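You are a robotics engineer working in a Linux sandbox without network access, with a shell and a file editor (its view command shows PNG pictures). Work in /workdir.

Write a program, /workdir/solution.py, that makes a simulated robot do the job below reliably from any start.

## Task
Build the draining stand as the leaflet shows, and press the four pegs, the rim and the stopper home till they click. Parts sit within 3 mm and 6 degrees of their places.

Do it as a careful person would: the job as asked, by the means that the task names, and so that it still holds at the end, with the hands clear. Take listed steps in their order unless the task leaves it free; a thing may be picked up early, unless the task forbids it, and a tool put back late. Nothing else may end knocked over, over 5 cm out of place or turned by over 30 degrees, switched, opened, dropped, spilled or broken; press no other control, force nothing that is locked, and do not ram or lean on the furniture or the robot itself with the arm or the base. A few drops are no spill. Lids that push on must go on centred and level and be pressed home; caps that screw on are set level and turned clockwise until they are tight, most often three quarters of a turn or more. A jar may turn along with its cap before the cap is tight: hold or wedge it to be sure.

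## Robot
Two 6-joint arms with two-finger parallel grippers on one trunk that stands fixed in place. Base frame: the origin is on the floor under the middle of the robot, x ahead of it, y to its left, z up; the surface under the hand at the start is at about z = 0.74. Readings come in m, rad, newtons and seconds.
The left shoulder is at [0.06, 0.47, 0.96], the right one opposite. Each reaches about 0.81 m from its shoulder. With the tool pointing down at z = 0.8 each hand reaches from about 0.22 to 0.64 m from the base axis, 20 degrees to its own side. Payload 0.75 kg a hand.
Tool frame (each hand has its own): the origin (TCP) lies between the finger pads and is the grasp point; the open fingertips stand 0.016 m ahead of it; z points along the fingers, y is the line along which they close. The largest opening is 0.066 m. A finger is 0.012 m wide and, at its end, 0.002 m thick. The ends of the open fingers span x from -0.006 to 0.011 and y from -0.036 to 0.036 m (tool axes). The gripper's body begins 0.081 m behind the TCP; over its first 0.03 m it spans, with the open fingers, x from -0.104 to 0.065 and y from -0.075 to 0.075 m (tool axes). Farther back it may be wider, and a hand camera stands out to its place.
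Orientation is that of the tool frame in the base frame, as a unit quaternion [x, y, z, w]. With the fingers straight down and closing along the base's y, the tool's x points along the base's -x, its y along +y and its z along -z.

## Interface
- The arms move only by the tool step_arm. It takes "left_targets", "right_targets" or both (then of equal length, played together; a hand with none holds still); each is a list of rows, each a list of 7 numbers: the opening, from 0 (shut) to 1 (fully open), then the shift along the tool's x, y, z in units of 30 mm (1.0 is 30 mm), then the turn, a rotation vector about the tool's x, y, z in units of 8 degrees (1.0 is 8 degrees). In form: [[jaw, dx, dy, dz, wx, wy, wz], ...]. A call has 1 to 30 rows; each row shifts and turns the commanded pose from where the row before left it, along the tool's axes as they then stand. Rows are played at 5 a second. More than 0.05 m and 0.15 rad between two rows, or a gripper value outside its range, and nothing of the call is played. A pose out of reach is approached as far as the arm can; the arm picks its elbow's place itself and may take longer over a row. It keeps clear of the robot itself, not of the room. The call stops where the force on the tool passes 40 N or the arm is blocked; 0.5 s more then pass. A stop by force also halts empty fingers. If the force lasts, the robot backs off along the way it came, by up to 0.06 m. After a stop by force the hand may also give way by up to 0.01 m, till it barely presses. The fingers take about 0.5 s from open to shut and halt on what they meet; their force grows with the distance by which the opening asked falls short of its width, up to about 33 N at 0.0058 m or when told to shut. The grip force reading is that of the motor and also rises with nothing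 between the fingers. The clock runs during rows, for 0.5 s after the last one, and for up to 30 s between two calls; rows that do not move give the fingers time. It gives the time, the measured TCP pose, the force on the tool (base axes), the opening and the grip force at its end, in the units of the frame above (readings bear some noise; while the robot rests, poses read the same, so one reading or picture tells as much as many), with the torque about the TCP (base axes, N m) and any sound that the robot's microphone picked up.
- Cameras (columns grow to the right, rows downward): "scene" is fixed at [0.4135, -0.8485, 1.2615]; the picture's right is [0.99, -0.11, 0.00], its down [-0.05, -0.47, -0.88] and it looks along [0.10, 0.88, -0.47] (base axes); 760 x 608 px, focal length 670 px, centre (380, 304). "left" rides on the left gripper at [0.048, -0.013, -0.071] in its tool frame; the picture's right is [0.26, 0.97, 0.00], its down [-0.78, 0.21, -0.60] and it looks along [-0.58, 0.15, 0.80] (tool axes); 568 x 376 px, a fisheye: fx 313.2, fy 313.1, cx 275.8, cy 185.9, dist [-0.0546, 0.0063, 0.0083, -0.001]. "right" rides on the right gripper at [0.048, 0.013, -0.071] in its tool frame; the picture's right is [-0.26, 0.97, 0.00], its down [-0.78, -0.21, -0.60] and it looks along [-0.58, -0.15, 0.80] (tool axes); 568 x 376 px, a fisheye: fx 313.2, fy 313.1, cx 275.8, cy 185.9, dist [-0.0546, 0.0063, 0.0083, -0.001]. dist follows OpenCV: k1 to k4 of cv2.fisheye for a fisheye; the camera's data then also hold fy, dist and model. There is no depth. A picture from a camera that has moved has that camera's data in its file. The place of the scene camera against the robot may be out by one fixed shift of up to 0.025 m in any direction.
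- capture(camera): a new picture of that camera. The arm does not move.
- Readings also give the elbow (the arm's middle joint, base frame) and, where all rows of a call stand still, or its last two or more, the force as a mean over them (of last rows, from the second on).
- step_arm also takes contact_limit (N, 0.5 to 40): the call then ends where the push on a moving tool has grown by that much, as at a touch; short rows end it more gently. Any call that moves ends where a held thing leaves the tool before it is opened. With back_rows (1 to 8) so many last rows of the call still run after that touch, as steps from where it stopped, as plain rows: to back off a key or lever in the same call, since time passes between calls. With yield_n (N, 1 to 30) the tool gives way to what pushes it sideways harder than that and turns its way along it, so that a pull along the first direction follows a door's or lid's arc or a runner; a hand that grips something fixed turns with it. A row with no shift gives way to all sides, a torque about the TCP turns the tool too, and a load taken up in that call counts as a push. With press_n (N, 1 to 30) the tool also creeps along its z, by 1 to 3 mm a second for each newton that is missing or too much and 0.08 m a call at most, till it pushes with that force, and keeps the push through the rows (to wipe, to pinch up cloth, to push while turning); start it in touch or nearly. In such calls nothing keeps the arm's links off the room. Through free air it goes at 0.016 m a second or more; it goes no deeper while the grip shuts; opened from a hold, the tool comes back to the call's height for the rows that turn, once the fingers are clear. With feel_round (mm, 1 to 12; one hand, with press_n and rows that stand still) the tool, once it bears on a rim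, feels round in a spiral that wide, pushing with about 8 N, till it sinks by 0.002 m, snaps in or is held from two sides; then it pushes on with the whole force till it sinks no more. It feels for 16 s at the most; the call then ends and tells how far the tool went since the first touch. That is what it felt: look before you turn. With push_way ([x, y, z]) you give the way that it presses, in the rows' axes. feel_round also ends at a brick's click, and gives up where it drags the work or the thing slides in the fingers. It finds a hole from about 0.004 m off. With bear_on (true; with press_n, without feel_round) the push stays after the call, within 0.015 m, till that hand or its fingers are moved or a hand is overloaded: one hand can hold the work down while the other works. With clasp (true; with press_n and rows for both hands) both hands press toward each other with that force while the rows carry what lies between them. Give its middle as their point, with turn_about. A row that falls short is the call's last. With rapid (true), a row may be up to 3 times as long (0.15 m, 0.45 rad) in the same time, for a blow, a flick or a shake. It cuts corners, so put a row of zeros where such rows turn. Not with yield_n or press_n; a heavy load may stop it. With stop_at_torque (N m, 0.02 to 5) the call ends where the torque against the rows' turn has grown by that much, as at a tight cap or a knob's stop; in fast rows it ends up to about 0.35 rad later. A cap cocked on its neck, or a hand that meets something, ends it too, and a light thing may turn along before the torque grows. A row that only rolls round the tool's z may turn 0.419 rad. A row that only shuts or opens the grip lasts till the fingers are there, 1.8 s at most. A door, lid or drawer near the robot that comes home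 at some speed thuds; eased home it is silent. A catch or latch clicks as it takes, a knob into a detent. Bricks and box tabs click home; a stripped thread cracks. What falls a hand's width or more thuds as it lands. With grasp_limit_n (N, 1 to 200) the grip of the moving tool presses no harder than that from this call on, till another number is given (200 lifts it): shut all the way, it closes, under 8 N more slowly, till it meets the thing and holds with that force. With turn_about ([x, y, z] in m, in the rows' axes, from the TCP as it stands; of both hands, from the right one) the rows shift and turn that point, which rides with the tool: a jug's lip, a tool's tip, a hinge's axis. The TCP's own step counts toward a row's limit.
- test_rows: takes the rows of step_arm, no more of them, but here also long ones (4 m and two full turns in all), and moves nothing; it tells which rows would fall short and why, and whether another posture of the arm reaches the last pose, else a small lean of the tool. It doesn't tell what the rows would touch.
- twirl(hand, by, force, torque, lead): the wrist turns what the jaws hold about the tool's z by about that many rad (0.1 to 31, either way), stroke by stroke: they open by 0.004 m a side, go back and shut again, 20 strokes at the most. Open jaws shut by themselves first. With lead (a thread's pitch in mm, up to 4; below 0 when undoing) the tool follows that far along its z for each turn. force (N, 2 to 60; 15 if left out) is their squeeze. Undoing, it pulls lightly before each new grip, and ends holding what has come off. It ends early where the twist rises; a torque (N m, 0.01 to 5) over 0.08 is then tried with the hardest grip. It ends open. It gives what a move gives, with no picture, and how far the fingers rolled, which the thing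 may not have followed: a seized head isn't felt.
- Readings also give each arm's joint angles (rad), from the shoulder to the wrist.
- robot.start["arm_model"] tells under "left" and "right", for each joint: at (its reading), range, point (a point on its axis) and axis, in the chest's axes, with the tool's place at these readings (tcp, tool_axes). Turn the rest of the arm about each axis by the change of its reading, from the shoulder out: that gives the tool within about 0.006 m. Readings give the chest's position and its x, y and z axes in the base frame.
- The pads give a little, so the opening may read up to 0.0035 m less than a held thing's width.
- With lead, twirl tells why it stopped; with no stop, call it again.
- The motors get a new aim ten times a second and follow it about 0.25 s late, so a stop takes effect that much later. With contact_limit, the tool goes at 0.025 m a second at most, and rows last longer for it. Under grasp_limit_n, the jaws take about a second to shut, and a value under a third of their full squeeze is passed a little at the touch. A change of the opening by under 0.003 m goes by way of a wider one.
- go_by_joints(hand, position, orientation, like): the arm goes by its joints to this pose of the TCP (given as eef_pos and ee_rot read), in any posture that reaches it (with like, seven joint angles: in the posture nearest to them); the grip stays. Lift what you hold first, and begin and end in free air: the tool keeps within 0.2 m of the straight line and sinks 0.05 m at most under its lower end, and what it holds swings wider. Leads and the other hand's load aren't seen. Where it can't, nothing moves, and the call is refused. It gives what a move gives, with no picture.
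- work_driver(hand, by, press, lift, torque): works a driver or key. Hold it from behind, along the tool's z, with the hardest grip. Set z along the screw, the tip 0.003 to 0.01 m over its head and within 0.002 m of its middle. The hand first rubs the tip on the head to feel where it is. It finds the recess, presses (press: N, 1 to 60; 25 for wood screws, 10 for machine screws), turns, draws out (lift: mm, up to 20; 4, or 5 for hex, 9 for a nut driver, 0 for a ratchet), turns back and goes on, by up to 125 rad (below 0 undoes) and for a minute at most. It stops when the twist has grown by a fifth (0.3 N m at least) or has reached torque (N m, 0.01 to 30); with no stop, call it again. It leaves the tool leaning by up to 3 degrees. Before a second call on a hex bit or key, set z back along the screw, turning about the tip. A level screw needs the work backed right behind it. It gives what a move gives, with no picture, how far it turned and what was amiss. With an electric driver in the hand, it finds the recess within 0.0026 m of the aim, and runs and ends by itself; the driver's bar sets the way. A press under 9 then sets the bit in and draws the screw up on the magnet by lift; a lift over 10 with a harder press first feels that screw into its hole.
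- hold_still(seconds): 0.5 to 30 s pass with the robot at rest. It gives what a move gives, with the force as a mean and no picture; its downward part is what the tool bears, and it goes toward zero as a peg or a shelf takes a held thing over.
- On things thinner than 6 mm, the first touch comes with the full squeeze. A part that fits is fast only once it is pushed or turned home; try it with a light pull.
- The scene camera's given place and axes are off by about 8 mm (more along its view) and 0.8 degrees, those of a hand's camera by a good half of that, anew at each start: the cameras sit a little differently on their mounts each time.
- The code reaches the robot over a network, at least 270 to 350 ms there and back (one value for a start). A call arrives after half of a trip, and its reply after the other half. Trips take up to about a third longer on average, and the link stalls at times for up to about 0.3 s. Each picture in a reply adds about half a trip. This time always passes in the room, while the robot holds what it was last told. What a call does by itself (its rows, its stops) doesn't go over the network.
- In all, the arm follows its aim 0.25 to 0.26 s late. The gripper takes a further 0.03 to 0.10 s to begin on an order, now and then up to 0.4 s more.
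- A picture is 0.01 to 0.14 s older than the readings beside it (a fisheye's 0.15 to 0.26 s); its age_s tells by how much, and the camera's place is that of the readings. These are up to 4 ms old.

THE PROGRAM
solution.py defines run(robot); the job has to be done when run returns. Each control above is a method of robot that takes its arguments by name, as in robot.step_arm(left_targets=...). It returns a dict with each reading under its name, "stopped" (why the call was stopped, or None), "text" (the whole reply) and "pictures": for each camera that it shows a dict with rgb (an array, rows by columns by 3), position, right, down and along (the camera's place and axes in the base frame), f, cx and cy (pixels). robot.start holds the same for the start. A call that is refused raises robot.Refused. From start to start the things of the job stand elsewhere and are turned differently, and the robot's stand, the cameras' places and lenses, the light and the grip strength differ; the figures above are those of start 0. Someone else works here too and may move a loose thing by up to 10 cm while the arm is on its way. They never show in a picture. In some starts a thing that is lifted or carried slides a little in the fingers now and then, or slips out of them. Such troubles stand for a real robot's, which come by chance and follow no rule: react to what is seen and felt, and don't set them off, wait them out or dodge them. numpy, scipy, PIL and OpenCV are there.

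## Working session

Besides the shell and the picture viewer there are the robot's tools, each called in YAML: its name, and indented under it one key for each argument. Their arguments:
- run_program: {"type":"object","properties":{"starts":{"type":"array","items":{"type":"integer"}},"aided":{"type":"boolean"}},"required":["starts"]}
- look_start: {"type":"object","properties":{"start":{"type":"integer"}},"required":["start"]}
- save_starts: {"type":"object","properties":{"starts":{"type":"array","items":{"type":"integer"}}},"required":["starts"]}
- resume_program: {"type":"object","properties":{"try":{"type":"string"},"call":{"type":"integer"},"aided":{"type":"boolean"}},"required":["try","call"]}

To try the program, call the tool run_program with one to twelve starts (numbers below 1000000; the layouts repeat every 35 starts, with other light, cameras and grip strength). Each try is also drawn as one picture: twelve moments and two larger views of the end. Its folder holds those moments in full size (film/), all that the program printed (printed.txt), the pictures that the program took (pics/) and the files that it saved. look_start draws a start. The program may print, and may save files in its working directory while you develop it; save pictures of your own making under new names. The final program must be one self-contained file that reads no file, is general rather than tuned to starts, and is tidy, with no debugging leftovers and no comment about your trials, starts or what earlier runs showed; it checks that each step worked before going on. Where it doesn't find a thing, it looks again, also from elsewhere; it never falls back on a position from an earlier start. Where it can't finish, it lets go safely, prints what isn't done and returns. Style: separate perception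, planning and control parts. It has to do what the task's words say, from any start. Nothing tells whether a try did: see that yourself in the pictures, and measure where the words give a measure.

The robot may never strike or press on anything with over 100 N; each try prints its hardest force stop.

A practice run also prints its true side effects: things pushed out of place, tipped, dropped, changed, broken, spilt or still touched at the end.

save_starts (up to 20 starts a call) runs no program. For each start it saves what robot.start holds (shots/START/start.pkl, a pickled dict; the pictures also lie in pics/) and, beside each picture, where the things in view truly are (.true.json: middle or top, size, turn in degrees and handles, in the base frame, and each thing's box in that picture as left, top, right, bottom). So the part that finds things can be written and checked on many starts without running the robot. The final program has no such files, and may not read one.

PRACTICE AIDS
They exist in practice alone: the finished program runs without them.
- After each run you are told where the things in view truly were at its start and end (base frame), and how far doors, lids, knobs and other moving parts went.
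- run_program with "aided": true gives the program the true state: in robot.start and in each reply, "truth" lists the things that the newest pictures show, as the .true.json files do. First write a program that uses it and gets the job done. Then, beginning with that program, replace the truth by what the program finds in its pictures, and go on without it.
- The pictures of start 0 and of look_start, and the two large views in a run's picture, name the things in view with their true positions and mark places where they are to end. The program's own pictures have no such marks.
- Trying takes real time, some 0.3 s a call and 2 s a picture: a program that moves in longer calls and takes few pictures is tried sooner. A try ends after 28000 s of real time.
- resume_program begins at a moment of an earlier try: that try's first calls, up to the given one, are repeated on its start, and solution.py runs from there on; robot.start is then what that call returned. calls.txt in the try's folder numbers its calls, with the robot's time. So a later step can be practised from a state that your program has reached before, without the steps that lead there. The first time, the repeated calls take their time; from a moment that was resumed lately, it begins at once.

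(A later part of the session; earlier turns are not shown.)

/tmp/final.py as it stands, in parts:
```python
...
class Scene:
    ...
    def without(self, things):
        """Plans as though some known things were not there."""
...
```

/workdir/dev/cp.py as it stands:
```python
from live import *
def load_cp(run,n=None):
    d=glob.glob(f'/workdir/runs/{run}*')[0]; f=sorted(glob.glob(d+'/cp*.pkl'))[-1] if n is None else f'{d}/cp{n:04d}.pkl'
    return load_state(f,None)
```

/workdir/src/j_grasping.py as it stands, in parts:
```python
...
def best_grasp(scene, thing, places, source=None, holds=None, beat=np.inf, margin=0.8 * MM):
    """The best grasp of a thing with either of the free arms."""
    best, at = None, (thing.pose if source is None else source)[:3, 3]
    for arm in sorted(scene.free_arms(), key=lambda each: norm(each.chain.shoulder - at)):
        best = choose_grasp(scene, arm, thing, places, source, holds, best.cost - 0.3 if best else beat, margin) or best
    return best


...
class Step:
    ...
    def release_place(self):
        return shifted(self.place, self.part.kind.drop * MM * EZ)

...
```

```bash
cd /workdir; cat src/c_parts.py; cat src/i_planning.py
```

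```text
from b_shapes import *  # DEV
# ======================================================================================
# The kit and the gripper, in millimetres.
# ======================================================================================


def slab(half_x, half_y, low, high, colour, spacing=3.1, x=0, y=0, outline=(OUTLINE, 1.0), crease=0.6):
    profile = [(-3, low), (0, low), (0, high), (-3, high)]
    return Sweep(rectangle(half_x, half_y, spacing, 0, x, y), profile, colour, {2: crease} if crease else None, outline)


def mat_shape(half_x=158.8, half_y=398.0, thickness=12.0):
    return Shape([slab(half_x, half_y, -thickness, 0, BLUE, 6.3, crease=0)], [Block(half_x, half_y, -thickness, 0)])


def hoop_holder_shape(half_x=50.0, half_y=105.0, wall=30.0, height=22.0):
    middles = (wall / 2 - half_x, half_x - wall / 2)
    return Shape([slab(wall / 2, half_y, 0, height, WOOD, 3.3, x) for x in middles],
                 [Block(wall / 2, half_y, 0, height, x) for x in middles] + [Block(half_x, half_y, 0, 4)])


def peg_holder_shape(half_x=25.0, half_y=95.0, height=22.0):
    return Shape([slab(half_x, half_y, 0, height, WOOD, 3.3)], [Block(half_x, half_y, 0, height)])


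def base_shape(half_x=145.0, half_y=100.0, corner=13.0, wall=17.0, undercut=3.1, floor=6.5,
               row_x=-33.9, rail_y=36.7, bar_y=-62.0, stud=3.7, stud_top=19.6,
               cup_x=103.9, cup_y=44.8, cup=32.6, cup_bore=28.6, cup_top=19.4,
               spout_x=103.8, spout_y=-54.7, spout_bore=4.0, spout_top=19.3):
    studs = [(row_x + end, y) for end in (-92, 92) for y in (rail_y - 35, rail_y + 35, bar_y)] + [(cup_x, cup_y)]
    side = [(-5, 0), (-undercut, 0), (0, wall - 2), (-1, wall), (-4, wall)]
    drawing = [Sweep(rectangle(half_x, half_y, 3.1, corner), side, WHITE),
               Sweep(circle(60, cup_x, cup_y), [(cup, floor), (cup, cup_top), (cup_bore, cup_top), (cup_bore, floor)],
                     WHITE, {1: 0.4, 2: 0.4}, None),
               Holes([(spout_x, spout_y, spout_top)], EZ, spout_bore, WHITE, count=24)]
    drawing += [Sweep(circle(10, x, y), [(stud, floor), (stud, stud_top), (0, stud_top)], WHITE, {1: 0.3}, None) for x, y in studs]
    solids = [Block(half_x - 4, half_y - 4, 0, floor), Tube(cup_bore, cup, 0, cup_top, cup_x, cup_y),
              Tube(0, 7, 0, spout_top - 1, spout_x, spout_y)]
    solids += [Block(2, half_y - 5, 3, wall - 0.5, side * (half_x - 2.5)) for side in (1, -1)]
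    solids += [Block(half_x - 5, 2, 3, wall - 0.5, 0, side * (half_y - 2.5)) for side in (1, -1)]
    return Shape(drawing, solids + [Tube(0, 4, 0, stud_top, x, y) for x, y in studs])


def drilled_shape(half_y, height, holes, hole, end_hole, sunk, colour):
    mouths = Holes([(x, 0, height - sunk) for x in (*holes, -92, 92)], EZ, [hole] * len(holes) + [end_hole] * 2, colour)
    return Shape([slab(102, half_y, 0, height, colour, 2.6), mouths], [Block(102, half_y, 0, height)])


RAIL_HOLES = (-70, -42, -14, 14, 42, 70)
BAR_HOLES = (-66, -22, 22, 66)


def rail_shape(half_y=11.0, height=18.0, hole=4.36, end_hole=4.33, sunk=1.0):
    return drilled_shape(half_y, height, RAIL_HOLES, hole, end_hole, sunk, WOOD)


def bar_shape(half_y=14.0, height=20.0, hole=6.32, end_hole=4.35, sunk=0.7):
    return drilled_shape(half_y, height, BAR_HOLES, hole, end_hole, sunk, BROWN)


def hoop_shape(half=35.0, wire=4.0, top=90.0):
    spring = top - wire - half
    leg, angle = np.linspace(3, spring, 20), np.linspace(0, np.pi, 42)[1:-1]
    line = np.vstack([np.c_[0 * leg - half, 0 * leg, leg], np.c_[-half * np.cos(angle), 0 * angle, spring + half * np.sin(angle)],
                      np.c_[0 * leg + half, 0 * leg, leg[::-1]]])
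    feet = [Sweep(circle(10, x), [(0, 0), (wire - 1, 0), (wire, 1)], GREEN) for x in (-half, half)]
    return Shape([Wire(line, wire, GREEN)] + feet, [Beads(line, wire)])


def peg_shape(shaft=6.0, cap=6.9, cap_low=85.0, cap_high=96.5, tip=3.9, length=100.0, point=4.5):
    return Shape([Sweep(circle(16), [(0, 0), (point, 0), (shaft, 2), (shaft, cap_low)], WOOD),
                  Sweep(circle(20), [(shaft, cap_low), (cap, cap_low), (cap, cap_high), (tip, length), (0, length)], GREEN)],
                 [Tube(0, shaft, 0, length - 2), Tube(0, cap, cap_low, cap_high), Tube(0, tip, 0, length)])


def grid_shape(radius=24.5, ring=20.0, hub=8.8, bore=4.5, height=7.8):
    return Shape([Sweep(circle(56), [(ring, 0), (radius, 0), (radius, height), (ring, height)], GREEN, {2: 0.5}),
                  Sweep(circle(40), [(radius, height), (ring, height), (ring, 0)], GREEN, {1: 0.6}, None),
                  Sweep(circle(20), [(hub, 0), (hub, height), (bore, height), (bore, 0)], GREEN, {1: 0.5, 2: 1.0}, None)],
                 [Tube(0, radius, 0, height - 0.5)])


def sleeve_shape(radius=28.5, bore=25.5, height=85.0, first_row=20.5, row_pitch=11.0, spot=2.0):
    bearings = [(k + row / 2) * 2 * np.pi / 18 for row in range(5) for k in range(18)]
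    axes = np.c_[np.cos(bearings), np.sin(bearings), np.zeros(90)]
    centres = radius * axes + np.outer(np.repeat(first_row + row_pitch * np.arange(5), 18), EZ)
    wall = [(bore, 1), (bore, 0), (radius, 0), (radius, height), (bore, height), (bore, height - 1)]
    return Shape([Sweep(circle(64), wall, STEEL, {1: 0.5, 2: 0.5, 3: 1.0, 4: 1.0}, (SEAM, 0.25)),
                  Holes(centres, axes, spot, STEEL, SPOT, 0.7, 4)], [Tube(bore, radius, 0, height)])


def rim_shape(flange=28.8, spigot=25.0, bore=22.0, shoulder=7.3, height=15.4):
    profile = [(bore, 1), (bore, 0), (spigot, 0), (spigot, shoulder), (flange, shoulder), (flange, height), (bore, height), (bore, 1)]
    return Shape([Sweep(circle(56), profile, GREEN, {5: 0.6}, (OUTLINE, 1.0)),
                  Sweep(circle(48), [(flange, height), (bore, height), (bore, 0)], GREEN, {1: 0.7}, None)],
                 [Tube(bore, spigot, 0, height), Tube(bore, flange, shoulder, height)])


def stopper_shape(radius=12.0, top=9.6, height=20.0, shoulder=17.6, bore=7.3):
    return Shape([Sweep(circle(36), [(bore, 0), (radius, 0), (radius, shoulder), (top, height), (0, height)], BLACK),
                  Holes([(0, 0, 0)], -EZ, bore, BLACK, weight=0.7)], [Tube(0, radius, 0, shoulder), Tube(0, top, 0, height)])


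UPRIGHT, ON_SIDE, UPTURNED = about_x(0), about_x(np.pi / 2), about_x(np.pi)


@dataclass
class Hold:
    """A place to grip a thing: a point on it, the width there, and how far past it the fingertips go.

    The fingers close along the y of the hold's axes. They come down its z, or lean about its y.
    From a shallow hold they sink on a little, as far as what lies under the thing lets them.
    To a skewed hold they come turned by the skew, and the thing turns to their pads as they shut.
    """
    point: tuple
    width: float
    depth: float
    cost: float = 0.0
    axes: np.ndarray = field(default_factory=UPRIGHT.copy)
    skew: np.ndarray = field(default_factory=UPRIGHT.copy)

    @property
    def shallow(self):
        return self.depth < 2

    def yielding(self):
        """The motion of the thing, in its own frame, as the fingers shut."""
        point = pose(np.array(self.point) * MM, self.axes)
        return point @ pose(rotation=self.skew) @ inverse(point)


@dataclass(eq=False)
class Kind:
    """A kind of thing. folds: how often it looks the same in a turn about z (0: round)."""
    name: str
    shape: Shape
    colour: int
    folds: int
    rests: tuple = (UPRIGHT,)           # how it may lie on a level surface, the handiest way first
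    holds: tuple = ()
    fallen_holds: tuple = ()            # further ones, for when it does not stand upright
    entry: float = 0.0                  # mm from where it first meets its seat to where it is home
    clicks: bool = False
    feet: tuple = ((0, 0, 0),)          # the points that have to meet the seat
    drop: float = 0.0                   # mm above its seat at which the fingers have no more room and let go
    topples: float = 0.0                # a tilt from which it falls upright, if it cannot be turned back otherwise

    @property
    def round(self):
        return self.folds in (0, 18)


def bar_kind(name, shape, colour):
    """A bar is gripped across, best in its middle; by its top alone where it lies close to the mat's edge."""
    width, height = 2 * shape.high[1] / MM, shape.high[2] / MM
    holds = (*(Hold((x, 0, height / 2 + 1), width, 5, abs(x) / 25) for x in (0, -14, 14, -28, 28, -42, 42)),
             *(Hold((x, 0, height - 1.5), width, 2.5, 1.2 + abs(x) / 20) for x in (0, -14, 14)))
    fallen = tuple(Hold((x, -side * (width / 2 - 4), height / 2), height, 3, abs(x) / 25, about_x(side * np.pi / 2))
                   for x in (0, -28, 28) for side in (1, -1))
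    return Kind(name, shape, colour, 2, (UPRIGHT, ON_SIDE), holds, fallen, 14, feet=((-92, 0, 0), (92, 0, 0)), topples=40 * DEG)


def hoop_kind():
    """A hoop is gripped at its top; a fallen one by a leg, or else anywhere round its wire."""
    holds = tuple(Hold((0, 0, 86), 8, 7, abs(roll) / 70, about_x(roll * DEG)) for roll in (0, -18, 18, -32, 32))
    leg = about_y(np.pi / 2)
    stations = (((35, 0, 50), leg, 1.0), ((35, 0, 22), leg, 1.6), ((24.7, 0, 75.7), about_y(np.pi / 4), 1.6), ((0, 0, 86), UPRIGHT, 1.6))
    fallen = (*(Hold(point, 8, 1.5, cost, axes @ about_x(k * np.pi / 4)) for point, axes, cost in stations for k in range(8)),
              *(Hold((35, 0, 50), 8, -1.5, 1.1, leg @ about_x(side * np.pi / 2)) for side in (1, -1)))
    return Kind("hoop", hoop_shape(), GREEN, 2, (ON_SIDE,), holds, fallen, 17.5, feet=((-35, 0, 0), (35, 0, 0)))


MAT = Kind("mat", mat_shape(), BLUE, 2)
HOOP_HOLDER = Kind("hoop holder", hoop_holder_shape(), WOOD, 2)
PEG_HOLDER = Kind("peg holder", peg_holder_shape(), WOOD, 2)
BASE = Kind("base", base_shape(), WHITE, 1)
RAIL, BAR, HOOP = bar_kind("rail", rail_shape(), WOOD), bar_kind("peg bar", bar_shape(), BROWN), hoop_kind()
PEG = Kind("peg", peg_shape(), WOOD, 0, (ON_SIDE,), (Hold((0, 0, 91), 13.8, 4), Hold((0, 0, 74), 12, 4, 0.2)),
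           (Hold((0, 0, 74), 12, 0.5, 0.6), *(Hold((0, 0, z), 12, 3, 1.0) for z in (55, 35, 15))), 16, True)
GRID = Kind("grid", grid_shape(), GREEN, 0, holds=(Hold((0, 0, 4.8), 49, 2.5), Hold((0, 0, 7.3), 49, 2.5, 0.3)), entry=14, drop=11.5)
SLEEVE = Kind("sleeve", sleeve_shape(), STEEL, 18, (UPRIGHT, ON_SIDE), (Hold((0, 0, 72), 57, 6), Hold((0, 0, 52), 57, 6, 0.3)),
              (Hold((0, 0, 13), 57, 6, 0.1), Hold((0, 0, 33), 57, 6, 0.3)), 14)
RIM = Kind("rim", rim_shape(), GREEN, 0, (UPRIGHT, UPTURNED), (Hold((0, 0, 12), 57.6, 3),),
           (Hold((0, 0, 11), 57.6, 1), Hold((0, 0, 9.5), 57.6, 1, 0.2)), 7.5, True, topples=72 * DEG)
STOPPER = Kind("stopper", stopper_shape(), BLACK, 0, (UPRIGHT, ON_SIDE, UPTURNED), (Hold((0, 0, 12), 24, 4),), entry=14, clicks=True)

CARRIERS = (BASE, HOOP_HOLDER, PEG_HOLDER)

WALL_HOLDS = [Hold((x, y, 12.5), 4, 3.5, axes=about_z(facing)) for x, y, facing in
              ((0, -97.5, 0), (0, 97.5, 0), (-143, 0, np.pi / 2), (143, 0, np.pi / 2))]

# In the mat's frame: the room that the leaflet on its easel may take up, the wall, the side table and the table's front edge.
EASEL = Shape([], [Block(150, 215, -12, 70, 365), Block(130, 215, -12, 290, 385)])
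SURROUNDINGS = (EASEL, Shape([], [Block(900, 100, -12, 900, 0, 702)]), Shape([], [Block(500, 200, -12, 130, 350, -785)]))
TABLE_FRONT = -0.18

# How the kit is laid out: roughly where the mat lies, the base and the holders on the mat, the hoops and pegs in their holders.
MAT_PLACE = pose((0.48, 0.05, 0.752))
BASE_PLACE = flat_pose(0.0457, 0, 0, -np.pi / 2)
HOOP_HOLDER_PLACE, PEG_HOLDER_PLACE = pose((0.0707, 0.2798, 0)), pose((0.1057, -0.2797, 0))
HOOP_SLOTS = [pose((0, (36 * k - 90) * MM, 4 * MM)) for k in range(6)]
PEG_SLOTS = [pose((0, (67.5 - 45 * k) * MM, 4 * MM)) for k in range(4)]

# Where the parts belong, in the frame of the base.
FLOOR, ROW_X, RAIL_Y, BAR_Y, CUP, SPOUT = 6.8, -34.1, 36.8, -61.8, (103.9, 44.8), (103.8, -54.7)


def seat(x, y, z, yaw=0.0):
    return flat_pose(x * MM, y * MM, z * MM, yaw)


RAIL_SEATS = [seat(ROW_X, RAIL_Y + side, FLOOR) for side in (35, -35)]
HOOP_SEATS = [seat(ROW_X + x, RAIL_Y, FLOOR + 0.7, np.pi / 2) for x in RAIL_HOLES[::-1]]
GRID_SEAT = SLEEVE_SEAT = seat(*CUP, FLOOR)
RIM_SEAT = seat(*CUP, FLOOR + 77.5)
STOPPER_SEAT = seat(*SPOUT, FLOOR)
BAR_SEAT = seat(ROW_X, BAR_Y, FLOOR)
PEG_SEATS = [seat(ROW_X + x, BAR_Y, FLOOR + 3.9) for x in BAR_HOLES]

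TABLE_TOP = 0.74
MAT_TOP = TABLE_TOP + 0.012

OPENING = 0.066
FINGER_END = 15.6 * MM
PINCH = np.array([4, 0, 11]) * MM       # the middle of the fingertips' pads in the tool's frame


def corners(half_x, half_y, low, high, x=0, y=0):
    return np.array(list(itertools.product((x - half_x, x + half_x), (y - half_y, y + half_y), (low, high))), float)


def finger_hulls(gap):
    """Both fingers as the corners of convex pieces, in the tool's frame."""
    middle = [(x, y, -35) for x in (-19.2, 19.1) for y in (5, 24)]
    wedge = [(x, y, 15.6) for x in (-1, 8.9) for y in (0, 2)] + middle
    angle = np.arange(12) * np.pi / 6
    bulge = [(x, y, z) for x, z in (*zip(15 + 13.5 * np.cos(angle), -51.5 + 13.5 * np.sin(angle)), (23.1, -44)) for y in (7, 26.2)]
    root = middle + [(x, y, -85) for x in (-30, 20) for y in (7, 26.2)]
    return [(np.array(piece) * MM + (0, gap / 2, 0)) * (1, side, 1) for piece in (wedge, bulge, root) for side in (1, -1)]


def body_hulls(side):
    """The slide, the housing, the motor and the hand's camera; side is 1 for the left hand."""
    camera = [(x, (y - 14) * side, z) for x, z in ((65, -80), (52, -69), (54, -93), (24, -84), (24, -90)) for y in (-10, 10)]
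    return [corners(*box) * MM for box in ((24, 72, -111, -81), (29, 24, -140, -83, -75), (32, 32, -200, -111))] + [np.array(camera) * MM]


class FingerEdges:
    """The outlines of the open fingers as their own camera sees them."""

    def edges(self, eye):
        lines = (((8.87, 2.1, 15.6), (19.1, 24, -35), 14, (0, 1, 1)), ((8.87, 0.07, 15.6), (-1, 0.07, 15.6), 5, (0, -1, 1)),
                 ((-1, 0.07, 15.6), (-19, 5, -35), 14, (0, -1, 0)))
        pieces = []
        for (a, b, count, outward), side in itertools.product(lines, (1, -1)):
            mirror, way = np.array([1, side, 1]), np.subtract(b, a)
            points = (a + np.linspace(0.1, 0.85, count)[:, None] * way) * MM + (0, OPENING / 2, 0)
            pieces.append(Edges.of(points * mirror, unit(way) * mirror, -unit(outward) * mirror, BLACK, OUTLINE))
        return pieces


FINGERS = Shape([FingerEdges()], [Block(1, 1, -200, -199)])
from h_finding import *  # DEV
# ======================================================================================
# Planning, part 1: room to move, and ways through it.
# ======================================================================================

FAR = 40 * MM               # clearances are not told beyond this
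TRAVEL_ROOM = 22 * MM       # kept on the way, save near its ends
TIGHT_ROOM = np.array([14, 14, 22]) * MM        # will do where it spares a long detour
MAX_SPAN = 0.598            # from the shoulder to the wrist

FINGER_POINTS = np.vstack([Hull(hull).surface(spacing * MM) for hull, spacing in zip(finger_hulls(0)[::2], (7, 13, 14))])
BODY_POINTS = {side: np.vstack([Hull(hull).surface(17 * MM) for hull in body_hulls(side)]) for side in (1, -1)}


# The forearm is flat near the wrist: balls at shares of the way to the elbow, and so far to the side along the wrist's axis.
FOREARM = np.array([(share, side * MM) for share in np.arange(0, 0.95, 0.075) for side in ((-28, 0, 28) if share < 0.4 else (0,))])
ARM_RADIUS = 27 * MM


def gripper_points(arm, gap):
    """Points on the gripper in the tool's frame, and the room that each needs: none at the fingertips."""
    finger = FINGER_POINTS + (0, gap / 2, 0)
    points = np.vstack([finger, finger * (1, -1, 1), BODY_POINTS[arm.side]])
    return points, 7 * MM * ramp(-points[:, 2], 0, 80 * MM)


def arm_body(arm, joints=None):
    """An arm as an obstacle: shapes with their poses."""
    elbow, wrist, tool = arm.links(arm.joints if joints is None else joints)
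    line = np.vstack([np.linspace(wrist, elbow, 10), np.linspace(elbow, arm.chain.shoulder, 10)])
    return [(gripper_shape(arm.side, round(arm.gap, 2)), tool), (Shape([], [Beads(line / MM, 48)]), np.eye(4))]


@lru_cache(maxsize=None)
def gripper_shape(side, gap):
    return Shape([], [Hull(hull) for hull in finger_hulls(gap) + body_hulls(side)])


def within_limits(arm, joints):
    """Which postures lie inside the joints' ranges, with the elbow and the wrist still bent."""
    low, high = arm.chain.limits.T + [[0.04], [-0.04]]
    span = np.linalg.norm(arm.chain.links(np.nan_to_num(joints))[1] - arm.chain.shoulder, axis=-1)
    return np.all((joints > low) & (joints < high), axis=-1) & (joints[..., 4] > 0.2) & (span < MAX_SPAN)


def strain(arm, joints):
    """How awkward postures are: 0 in the middle of the reach, about 1 at its ends."""
    span = np.linalg.norm(arm.chain.links(joints)[1] - arm.chain.shoulder, axis=-1)
    return ramp(span, 0.55, MAX_SPAN) ** 2 + ramp(-joints[..., 4], -0.6, -0.2) ** 2 \
        + ramp(np.abs(joints[..., 5]), 2.4, 3.0) ** 2 + ramp(np.abs(joints[..., 3]), 1.2, 2.4) ** 2 + ramp(joints[..., 4], 1.9, 2.2)


class Room:
    """How far an arm stays from everything else. With load, what it holds counts as part of it."""

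    def __init__(self, scene, arm, gap=None, ignore=(), load=True, alone=False):
        self.scene, self.arm, held = scene, arm, scene.held(arm)
        self.points, self.radii = gripper_points(arm, arm.gap if gap is None else gap)
        if held and load:
            skin = carry(held.unknown.value, held.shape.skin)
            self.points, self.radii = np.vstack([self.points, skin]), np.r_[self.radii, np.zeros(len(skin))]
        self.obstacles = scene.bodies(held, *ignore) + scene.surroundings()
        self.partner = [] if alone else arm_body(scene.other(arm))
        self.floor = TABLE_TOP + 0.125 * scene.searching

    def clearance(self, joints):
        """The clearance at each of many postures."""
        return self.gaps(joints).min(axis=1)

    def gaps(self, joints):
        """The clearances at each of many postures: from the floor and the trunk, from the obstacles, and from the other arm."""
        elbow, wrist, tools = self.arm.links(joints)
        forearms = wrist[:, None] + FOREARM @ np.stack([elbow - wrist, unit(np.cross(elbow - wrist, tools[:, :3, 2]))], axis=1)
        return self.around(tools, np.concatenate([forearms, self.arm.chain.knuckle(joints)[:, None]], axis=1))

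    def around(self, tools, balls=None):
        """The same for the gripper at many poses, and for the rest of the arm if its balls are given."""
        points, radii = self.points @ np.swapaxes(tools[:, :3, :3], 1, 2) + tools[:, None, :3, 3], self.radii
        if balls is not None:
            points, radii = np.concatenate([points, balls], axis=1), np.r_[radii, np.full(balls.shape[1], ARM_RADIUS)]
        radii, flat = np.tile(radii, len(tools)), points.reshape(-1, 3)
        gaps = np.full((3, len(flat)), FAR)
        gaps[0] = np.minimum(flat[:, 2] - self.floor, np.maximum(flat[:, 0] - 0.2, flat[:, 2] - 0.88)) - radii
        for row, bodies in zip(gaps[1:], (self.obstacles, self.partner)):
            for shape, place in bodies:
                middle, half = carry(place, shape.middle), np.abs(place[:3, :3]) @ (shape.high - shape.middle) + FAR + 10 * MM
                near = np.flatnonzero(np.abs(flat[:, 2] - middle[2]) < half[2])
                near = near[(np.abs(flat[near, 1] - middle[1]) < half[1]) & (np.abs(flat[near, 0] - middle[0]) < half[0])]
                if len(near):
                    row[near] = np.minimum(row[near], shape.distance(carry(inverse(place), flat[near])) - radii[near])
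        return np.minimum(gaps.reshape(3, len(tools), -1).min(axis=2).T, FAR)


def sweep_length(arm, a, b):
    """About how far the fastest point of the gripper travels between postures."""
    first, second = arm.chain.forward(a), arm.chain.forward(b)
    twist = np.linalg.norm(first[..., :3, :3] - second[..., :3, :3], axis=(-2, -1)) / np.sqrt(2)
    return np.linalg.norm(first[..., :3, 3] - second[..., :3, 3], axis=-1) + 0.11 * twist


def joint_line(arm, a, b, spacing):
    rough = np.linspace(a, b, 9)
    return np.linspace(a, b, int(sweep_length(arm, rough[:-1], rough[1:]).sum() / spacing) + 2)


def straight_line(arm, start, goal, spacing):
    """The postures along a straight way between two poses of the tool."""
    step = difference(goal, start)
    count = int((norm(step[:3]) + 0.11 * norm(step[3:])) / spacing) + 1
    return arm.solve(np.array([nudged(start, step * t) for t in np.arange(1, count + 1) / count]))


def raised(arm, joints, height, way=EZ):
    """A posture with the tool farther along some way, drawn toward the shoulder if need be; None if there is none."""
    wrist, tool = arm.links(joints)[1:]
    inward = unit((arm.chain.shoulder - wrist) * (1, 1, 0))
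    options = arm.solve(shifted(tool, height * way + np.outer(np.arange(0, 0.5, 0.05) * height, inward)))
    fine = within_limits(arm, options) & (np.abs(options - joints).max(axis=1) < 1.2)
    return options[np.argmax(fine)] if fine.any() else None


def hazards(scene, thing, postures):
    """How much harm the fall of a held thing would do at each of some postures: from high up, onto other things or off the table."""
    places = thing.holder.tool(postures) @ thing.unknown.value
    middles = places[:, :3, :3] @ thing.shape.middle + places[:, :3, 3]
    fall = np.maximum((places[:, 2, :3] @ thing.shape.skin[::4].T).min(axis=1) + places[:, 2, 3] - MAT_TOP, 0)
    below = middles * (1, 1, 0) + (MAT_TOP + 10 * MM) * EZ
    nearest = np.min([shape.bounds.distance(carry(inverse(place), below)) for shape, place in scene.bodies(thing, scene.mat)], axis=0)
    inland = carry(inverse(scene.mat.pose), middles)[:, 0] - TABLE_FRONT
    return 1 + fall / 0.02 + 3 * ramp(-nearest, -0.05, 0) + 20 * ramp(-inland, -0.07 - fall, 0)


def way_costs(scene, arm, ways):
    """The length of each of some ways; with a load, each stretch counts by the harm that a fall would do there."""
    held, lines = scene.held(arm), np.linspace(ways[:, :-1], ways[:, 1:], 7, axis=2)
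    lengths = sweep_length(arm, lines[:, :, :-1], lines[:, :, 1:])
    halfway = (lines[:, :, :-1] + lines[:, :, 1:]) / 2
    weights = hazards(scene, held, halfway.reshape(-1, 6)).reshape(lengths.shape) if held else 1
    return np.sum(lengths * weights, axis=(1, 2)) + 0.05 * np.count_nonzero(lengths[:, :, 0], axis=1)


def low_points(room, thing, goal, random, count=150):
    """Free postures beside the straight way of a held thing, in which it is turned as at the start, as at the goal or in between."""
    arm, middle = room.arm, carry(thing.unknown.value, thing.shape.middle)
    shares = random.uniform(0.1, 0.9, (count, 1))
    turned = arm.tool(arm.joints + np.clip(shares + random.integers(-1, 2, (count, 1)), 0, 1) * (goal - arm.joints))[:, :3, :3]
    points = thing.middle + shares * (carry(arm.tool(goal), middle) - thing.middle)
    points += random.normal((0, 0, 0.015), (0.06, 0.05, 0.02), (count, 3))
    postures = arm.solve(pose(points - turned @ middle, turned))
    postures = postures[within_limits(arm, postures)]
    return postures[room.clearance(postures) > TRAVEL_ROOM] if len(postures) else postures


def ways_to(room, goal):
    """Ways to a posture, each by five postures: up, across by way of some point or straight, and down."""
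    arm, start, held, random = room.arm, room.arm.joints, room.scene.held(room.arm), np.random.default_rng(0)
    ups, downs = ([end] + [q for q in (raised(arm, end, h) for h in (0.025, 0.05, 0.1, 0.16)) if q is not None] for end in (start, goal))
    pairs = sorted(itertools.product(range(len(ups)), range(len(downs))), key=sum)
    ways = [(start, ups[i], ups[i], downs[k], goal) for i, k in pairs]
    for attempt in range(60):
        up, down = ups[random.integers(len(ups))], downs[random.integers(len(downs))]
        via = up + random.uniform(0, 1, 6) * (down - up) + random.normal(0, 0.1 + attempt / 150, 6) - (0, 0.35, -0.25, 0, 0, 0)
        ways += [(start, up, via, down, goal)] * bool(within_limits(arm, via))
    if held:
        ways += [(start, ups[i], via, downs[k], goal) for via in low_points(room, held, goal, random) for i, k in pairs[:6]]
    return np.array(ways)


def route(room, goal):
    """Legs through free air from the arm's posture to another, each as postures and clearances; None if there is no way."""
    arm, ends, ways, legs = room.arm, np.array([room.arm.joints, goal]), ways_to(room, goal), {}
    at_ends = room.gaps(ends)

    def leg(a, b, wanted):
        key = (a.tobytes(), b.tobytes())
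        if key not in legs:
            line = joint_line(arm, a, b, 14 * MM)
            away = np.maximum([sweep_length(arm, line, end) - 20 * MM for end in ends], 0)
            legs[key] = line, room.gaps(line), np.min(at_ends[:, None] + 0.25 * away[..., None], axis=0)
        line, gaps, near_ends = legs[key]
        return (line, gaps.min(axis=1)) if np.all(gaps > np.minimum(near_ends, wanted) - 2.5 * MM) else None

    costs = np.outer(way_costs(room.scene, arm, ways), (1, 1.5))
    for number, tight in zip(*np.unravel_index(np.argsort(costs, axis=None), costs.shape)):
        stretches = [(a, b, TIGHT_ROOM if tight else TRAVEL_ROOM) for a, b in zip(ways[number], ways[number, 1:]) if norm(a - b) > 1e-6]
        if all(leg(*stretch) for stretch in stretches):
            return [leg(*stretch) for stretch in stretches]
    return None


# ======================================================================================
# Planning, part 2: where to look from.
# ======================================================================================


def looking(arm, eye, target):
    """The posture that puts the hand's camera at one point with another in the clear upper part of its picture."""
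    along = unit(np.subtract(target, eye))
    right = unit(np.cross(EZ, along))
    camera = pose(eye, np.c_[right, np.cross(along, right), along] @ turn(-EX * 8 * DEG))
    return arm.solve(camera @ inverse(arm.mount.value))


def seen_from(scene, arm, joints, points, own=()):
    """Which of some points the hand's camera would see at a posture; own are the things that they lie on."""
    camera = arm.tool(joints) @ arm.mount.value
    eye = camera[:3, 3]
    shown = arm.lens.open_at(arm.lens.pixels(carry(inverse(camera), points)), 20)
    bodies = scene.bodies(scene.mat, *own) + arm_body(scene.other(arm))
    shown[shown] = ~hidden(bodies, eye, points[shown] + 3 * MM * unit(eye - points[shown]), 0)
    return shown


def view_worth(scene, arm, joints, points, own, beside):
    """How much a posture's view tells about some points; best from near by, and across the line of sight from beside."""
    way = points.mean(axis=0) - (arm.tool(joints) @ arm.mount.value)[:3, 3]
    worth = seen_from(scene, arm, joints, points, own).mean() ** 1.5 * min(0.15 / norm(way), 1)
    worth *= 1 - 0.5 * ramp(-unit(way)[2], 0.7, 1.0) - 0.5 * ramp(unit(way)[2], -0.3, -0.1)
    for eye in beside:
        worth *= 0.35 + 0.65 * ramp(angle_between(way, points.mean(axis=0) - eye), 0.1, 0.9)
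    return worth


def vantage(scene, arm, points, own, beside, keep_off, random, nearest=0.13):
    """A free posture from which the hand's camera sees some points well, with its worth; keep_off are further obstacles."""
    count = 4000
    lean = np.c_[random.normal(0, 0.55, (count, 2)), np.zeros(count)]
    axes = Rotation.from_rotvec(lean).as_matrix() @ about_z(random.uniform(-np.pi, np.pi, count)) @ UPTURNED @ arm.mount.value[:3, :3]
    ways = unit(np.c_[random.uniform(-0.35, 0.35, count), random.uniform(-0.4, 0.05, count), np.ones(count)])
    distances = random.uniform(nearest, 0.34, count)
    sights = np.einsum("nij,nj->ni", axes, ways)
    joints = arm.solve(pose(points.mean(axis=0) - distances[:, None] * sights, axes) @ inverse(arm.mount.value))
    fine = within_limits(arm, joints) & (sights[:, 2] < -0.2)
    joints, distances = joints[fine], distances[fine]
    effort = 1 + 0.08 * np.abs(joints - arm.joints).max(axis=1) + 0.1 * strain(arm, joints)
    room = Room(scene, arm, OPENING)
    room.obstacles += list(keep_off)
    best, order, tried = (None, 0.0, 0.0), np.argsort(distances * effort), 0
    for batch in np.array_split(order, len(order) // 40 + 1):
        if tried > 45 or not len(batch):
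            break
        for k in batch[room.clearance(joints[batch]) > 25 * MM]:
            worth = view_worth(scene, arm, joints[k], points, own, beside)
            tried += 1
            if worth / effort[k] > best[2]:
                best = (joints[k], worth, worth / effort[k])
    return best[:2]
```

```bash
cd /workdir/dev; cat > t_274.py <<'E'
from cp import *
import numpy as np
B=load_cp('026_start274',253)
s=B.scene
st=B.stretches[1][-1]
for name,group in (('none',[]),('hoops',s.hoops),('bar',[s.bar]),('sleeve',[s.sleeve,s.rim])):
    with s.without(group):
        g=best_grasp(s,st.part,st.release_place[None])
        print(name, g and (g.arm.name,g.cost))
E
python t_274.py 2>&1 | cut -c1-250; cd ..; cut -c1-200 runs/026_start247/say.txt | head -30; grep -n "SETBACK\|INJECT\|found\|GIVEN" runs/026_start260/say.txt | cut -c1-200 | tail -40
```

```text
none None
hoops ('left', np.float64(1.161368303421129))
bar None
sleeve ('left', np.float64(0.49637119641921995))
34 stock 0.79 cast [ 0. -0.] [-0.    0.03]
34    found peg bar 0.79 [365.53  14.51 761.85] T0
34    found rail 0.92 [317.81 240.95 760.71] T1
34    found rail 0.83 [431.71 419.62 759.58] T7
34    found sleeve 0.25 [472.08  14.46 794.5 ] T0
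34    found rim 0.84 [ 337.82 -319.14  759.34] T0
34    found grid 0.89 [ 515.78 -226.59  755.5 ] T0
34    found stopper 0.7 [ 430.16 -283.76  761.94] T0
34 == checkpoint grid real 271 cpu 41
47    found sleeve 0.22 [472.08  14.46 794.5 ] T0
61    found sleeve 0.22 [472.08  14.46 794.5 ] T0
95    found sleeve 0.25 [472.08  14.46 794.5 ] T0
129    found sleeve 0.25 [472.08  14.46 794.5 ] T0
129 SETBACK the sleeve cannot be found
142    found sleeve 0.69 [ 519.95 -422.65  782.39] T0
142 base shift [-0.  0.  0.]
142  grip grid right cost 1.1 (0, 0, 7.3) lean 20 gap 66
144    MOVED grid [-50.27   7.65  -1.1   -0.51   0.76   0.  ] 0 0.00 -> 56 0.83
144 SETBACK the grid lies otherwise than it seemed
156    found grid 0.9 [ 466.52 -218.86  753.62] T0
156  grip grid right cost 1.0 (0, 0, 7.3) lean 20 gap 66
161    settle [ 0.21 -0.58 -0.97]
162    gripped 47.2 of 49
164    held 0.73 gap 47.2
164 INJECT drop of grid at row 15/27
166 SETBACK the grid slipped out of the fingers
180    found grid 0.88 [ 470.51 -168.21  755.42] T0
180  grip grid right cost 1.0 (0, 0, 7.3) lean 20 gap 66
185    settle [0.72 0.32 2.51]
186    settle [0.86 0.87 0.07]
2:34    found peg bar 0.86 [422.34 112.07 761.87] T0
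3:34    found rail 0.94 [416.76 376.41 761.09] T1
4:34    found rail 0.94 [471.37 376.94 760.95] T0
5:34    found sleeve 0.73 [ 540.76 -162.92  793.85] T0
6:34    found rim 0.87 [ 452.67 -281.04  759.39] T0
7:34    found grid 0.89 [ 396.23 -106.73  755.53] T0
8:34    found stopper 0.95 [ 594.58 -309.66  751.99] T90
17:41 INJECT drop of peg bar at row 24/34
18:43 SETBACK the peg bar slipped out of the fingers
20:51    found peg bar 0.83 [483.77 539.   757.73] T9
54:100 INJECT drop of sleeve at row 8/15
55:102 SETBACK the sleeve slipped out of the fingers
56:118    found sleeve 0.88 [542.42 -57.99 793.57] T0
74:145 INJECT drop of rim at row 7/21
75:147 SETBACK the rim slipped out of the fingers
76:162    found rim 0.84 [ 510.5  -156.82  759.69] T0
141:264 INJECT drop of peg at row 6/15
142:266 SETBACK the peg slipped out of the fingers
143:280    found peg 0.62 [504.46  55.71 765.53] T89
181:332 INJECT drop of peg at row 3/19
182:334 SETBACK the peg slipped out of the fingers
183:349    found peg 0.89 [ 597.47 -111.91  758.88] T90
188:356 INJECT drop of peg at row 4/20
189:358 SETBACK the peg slipped out of the fingers
190:370    found peg 0.79 [ 597.34 -206.87  803.29] T0
217:405 SETBACK the fingers do not get down beside the peg
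225:413 SETBACK the fingers do not get down beside the peg
232:420 SETBACK the fingers do not get down beside the peg
237:425 SETBACK the right arm was stopped in row 4 (right hand): the force on the tool passed its limit at 40 N (the readings are from after the stop); the commanded pose is now the measured one
245:433 SETBACK the fingers do not get down beside the peg
253:441 SETBACK the fingers do not get down beside the peg
259:444 SETBACK the peg lies otherwise than it seemed
263:444 SETBACK no hand can get at the peg
267:444 SETBACK no hand can get at the peg
269:444 GIVEN UP
```

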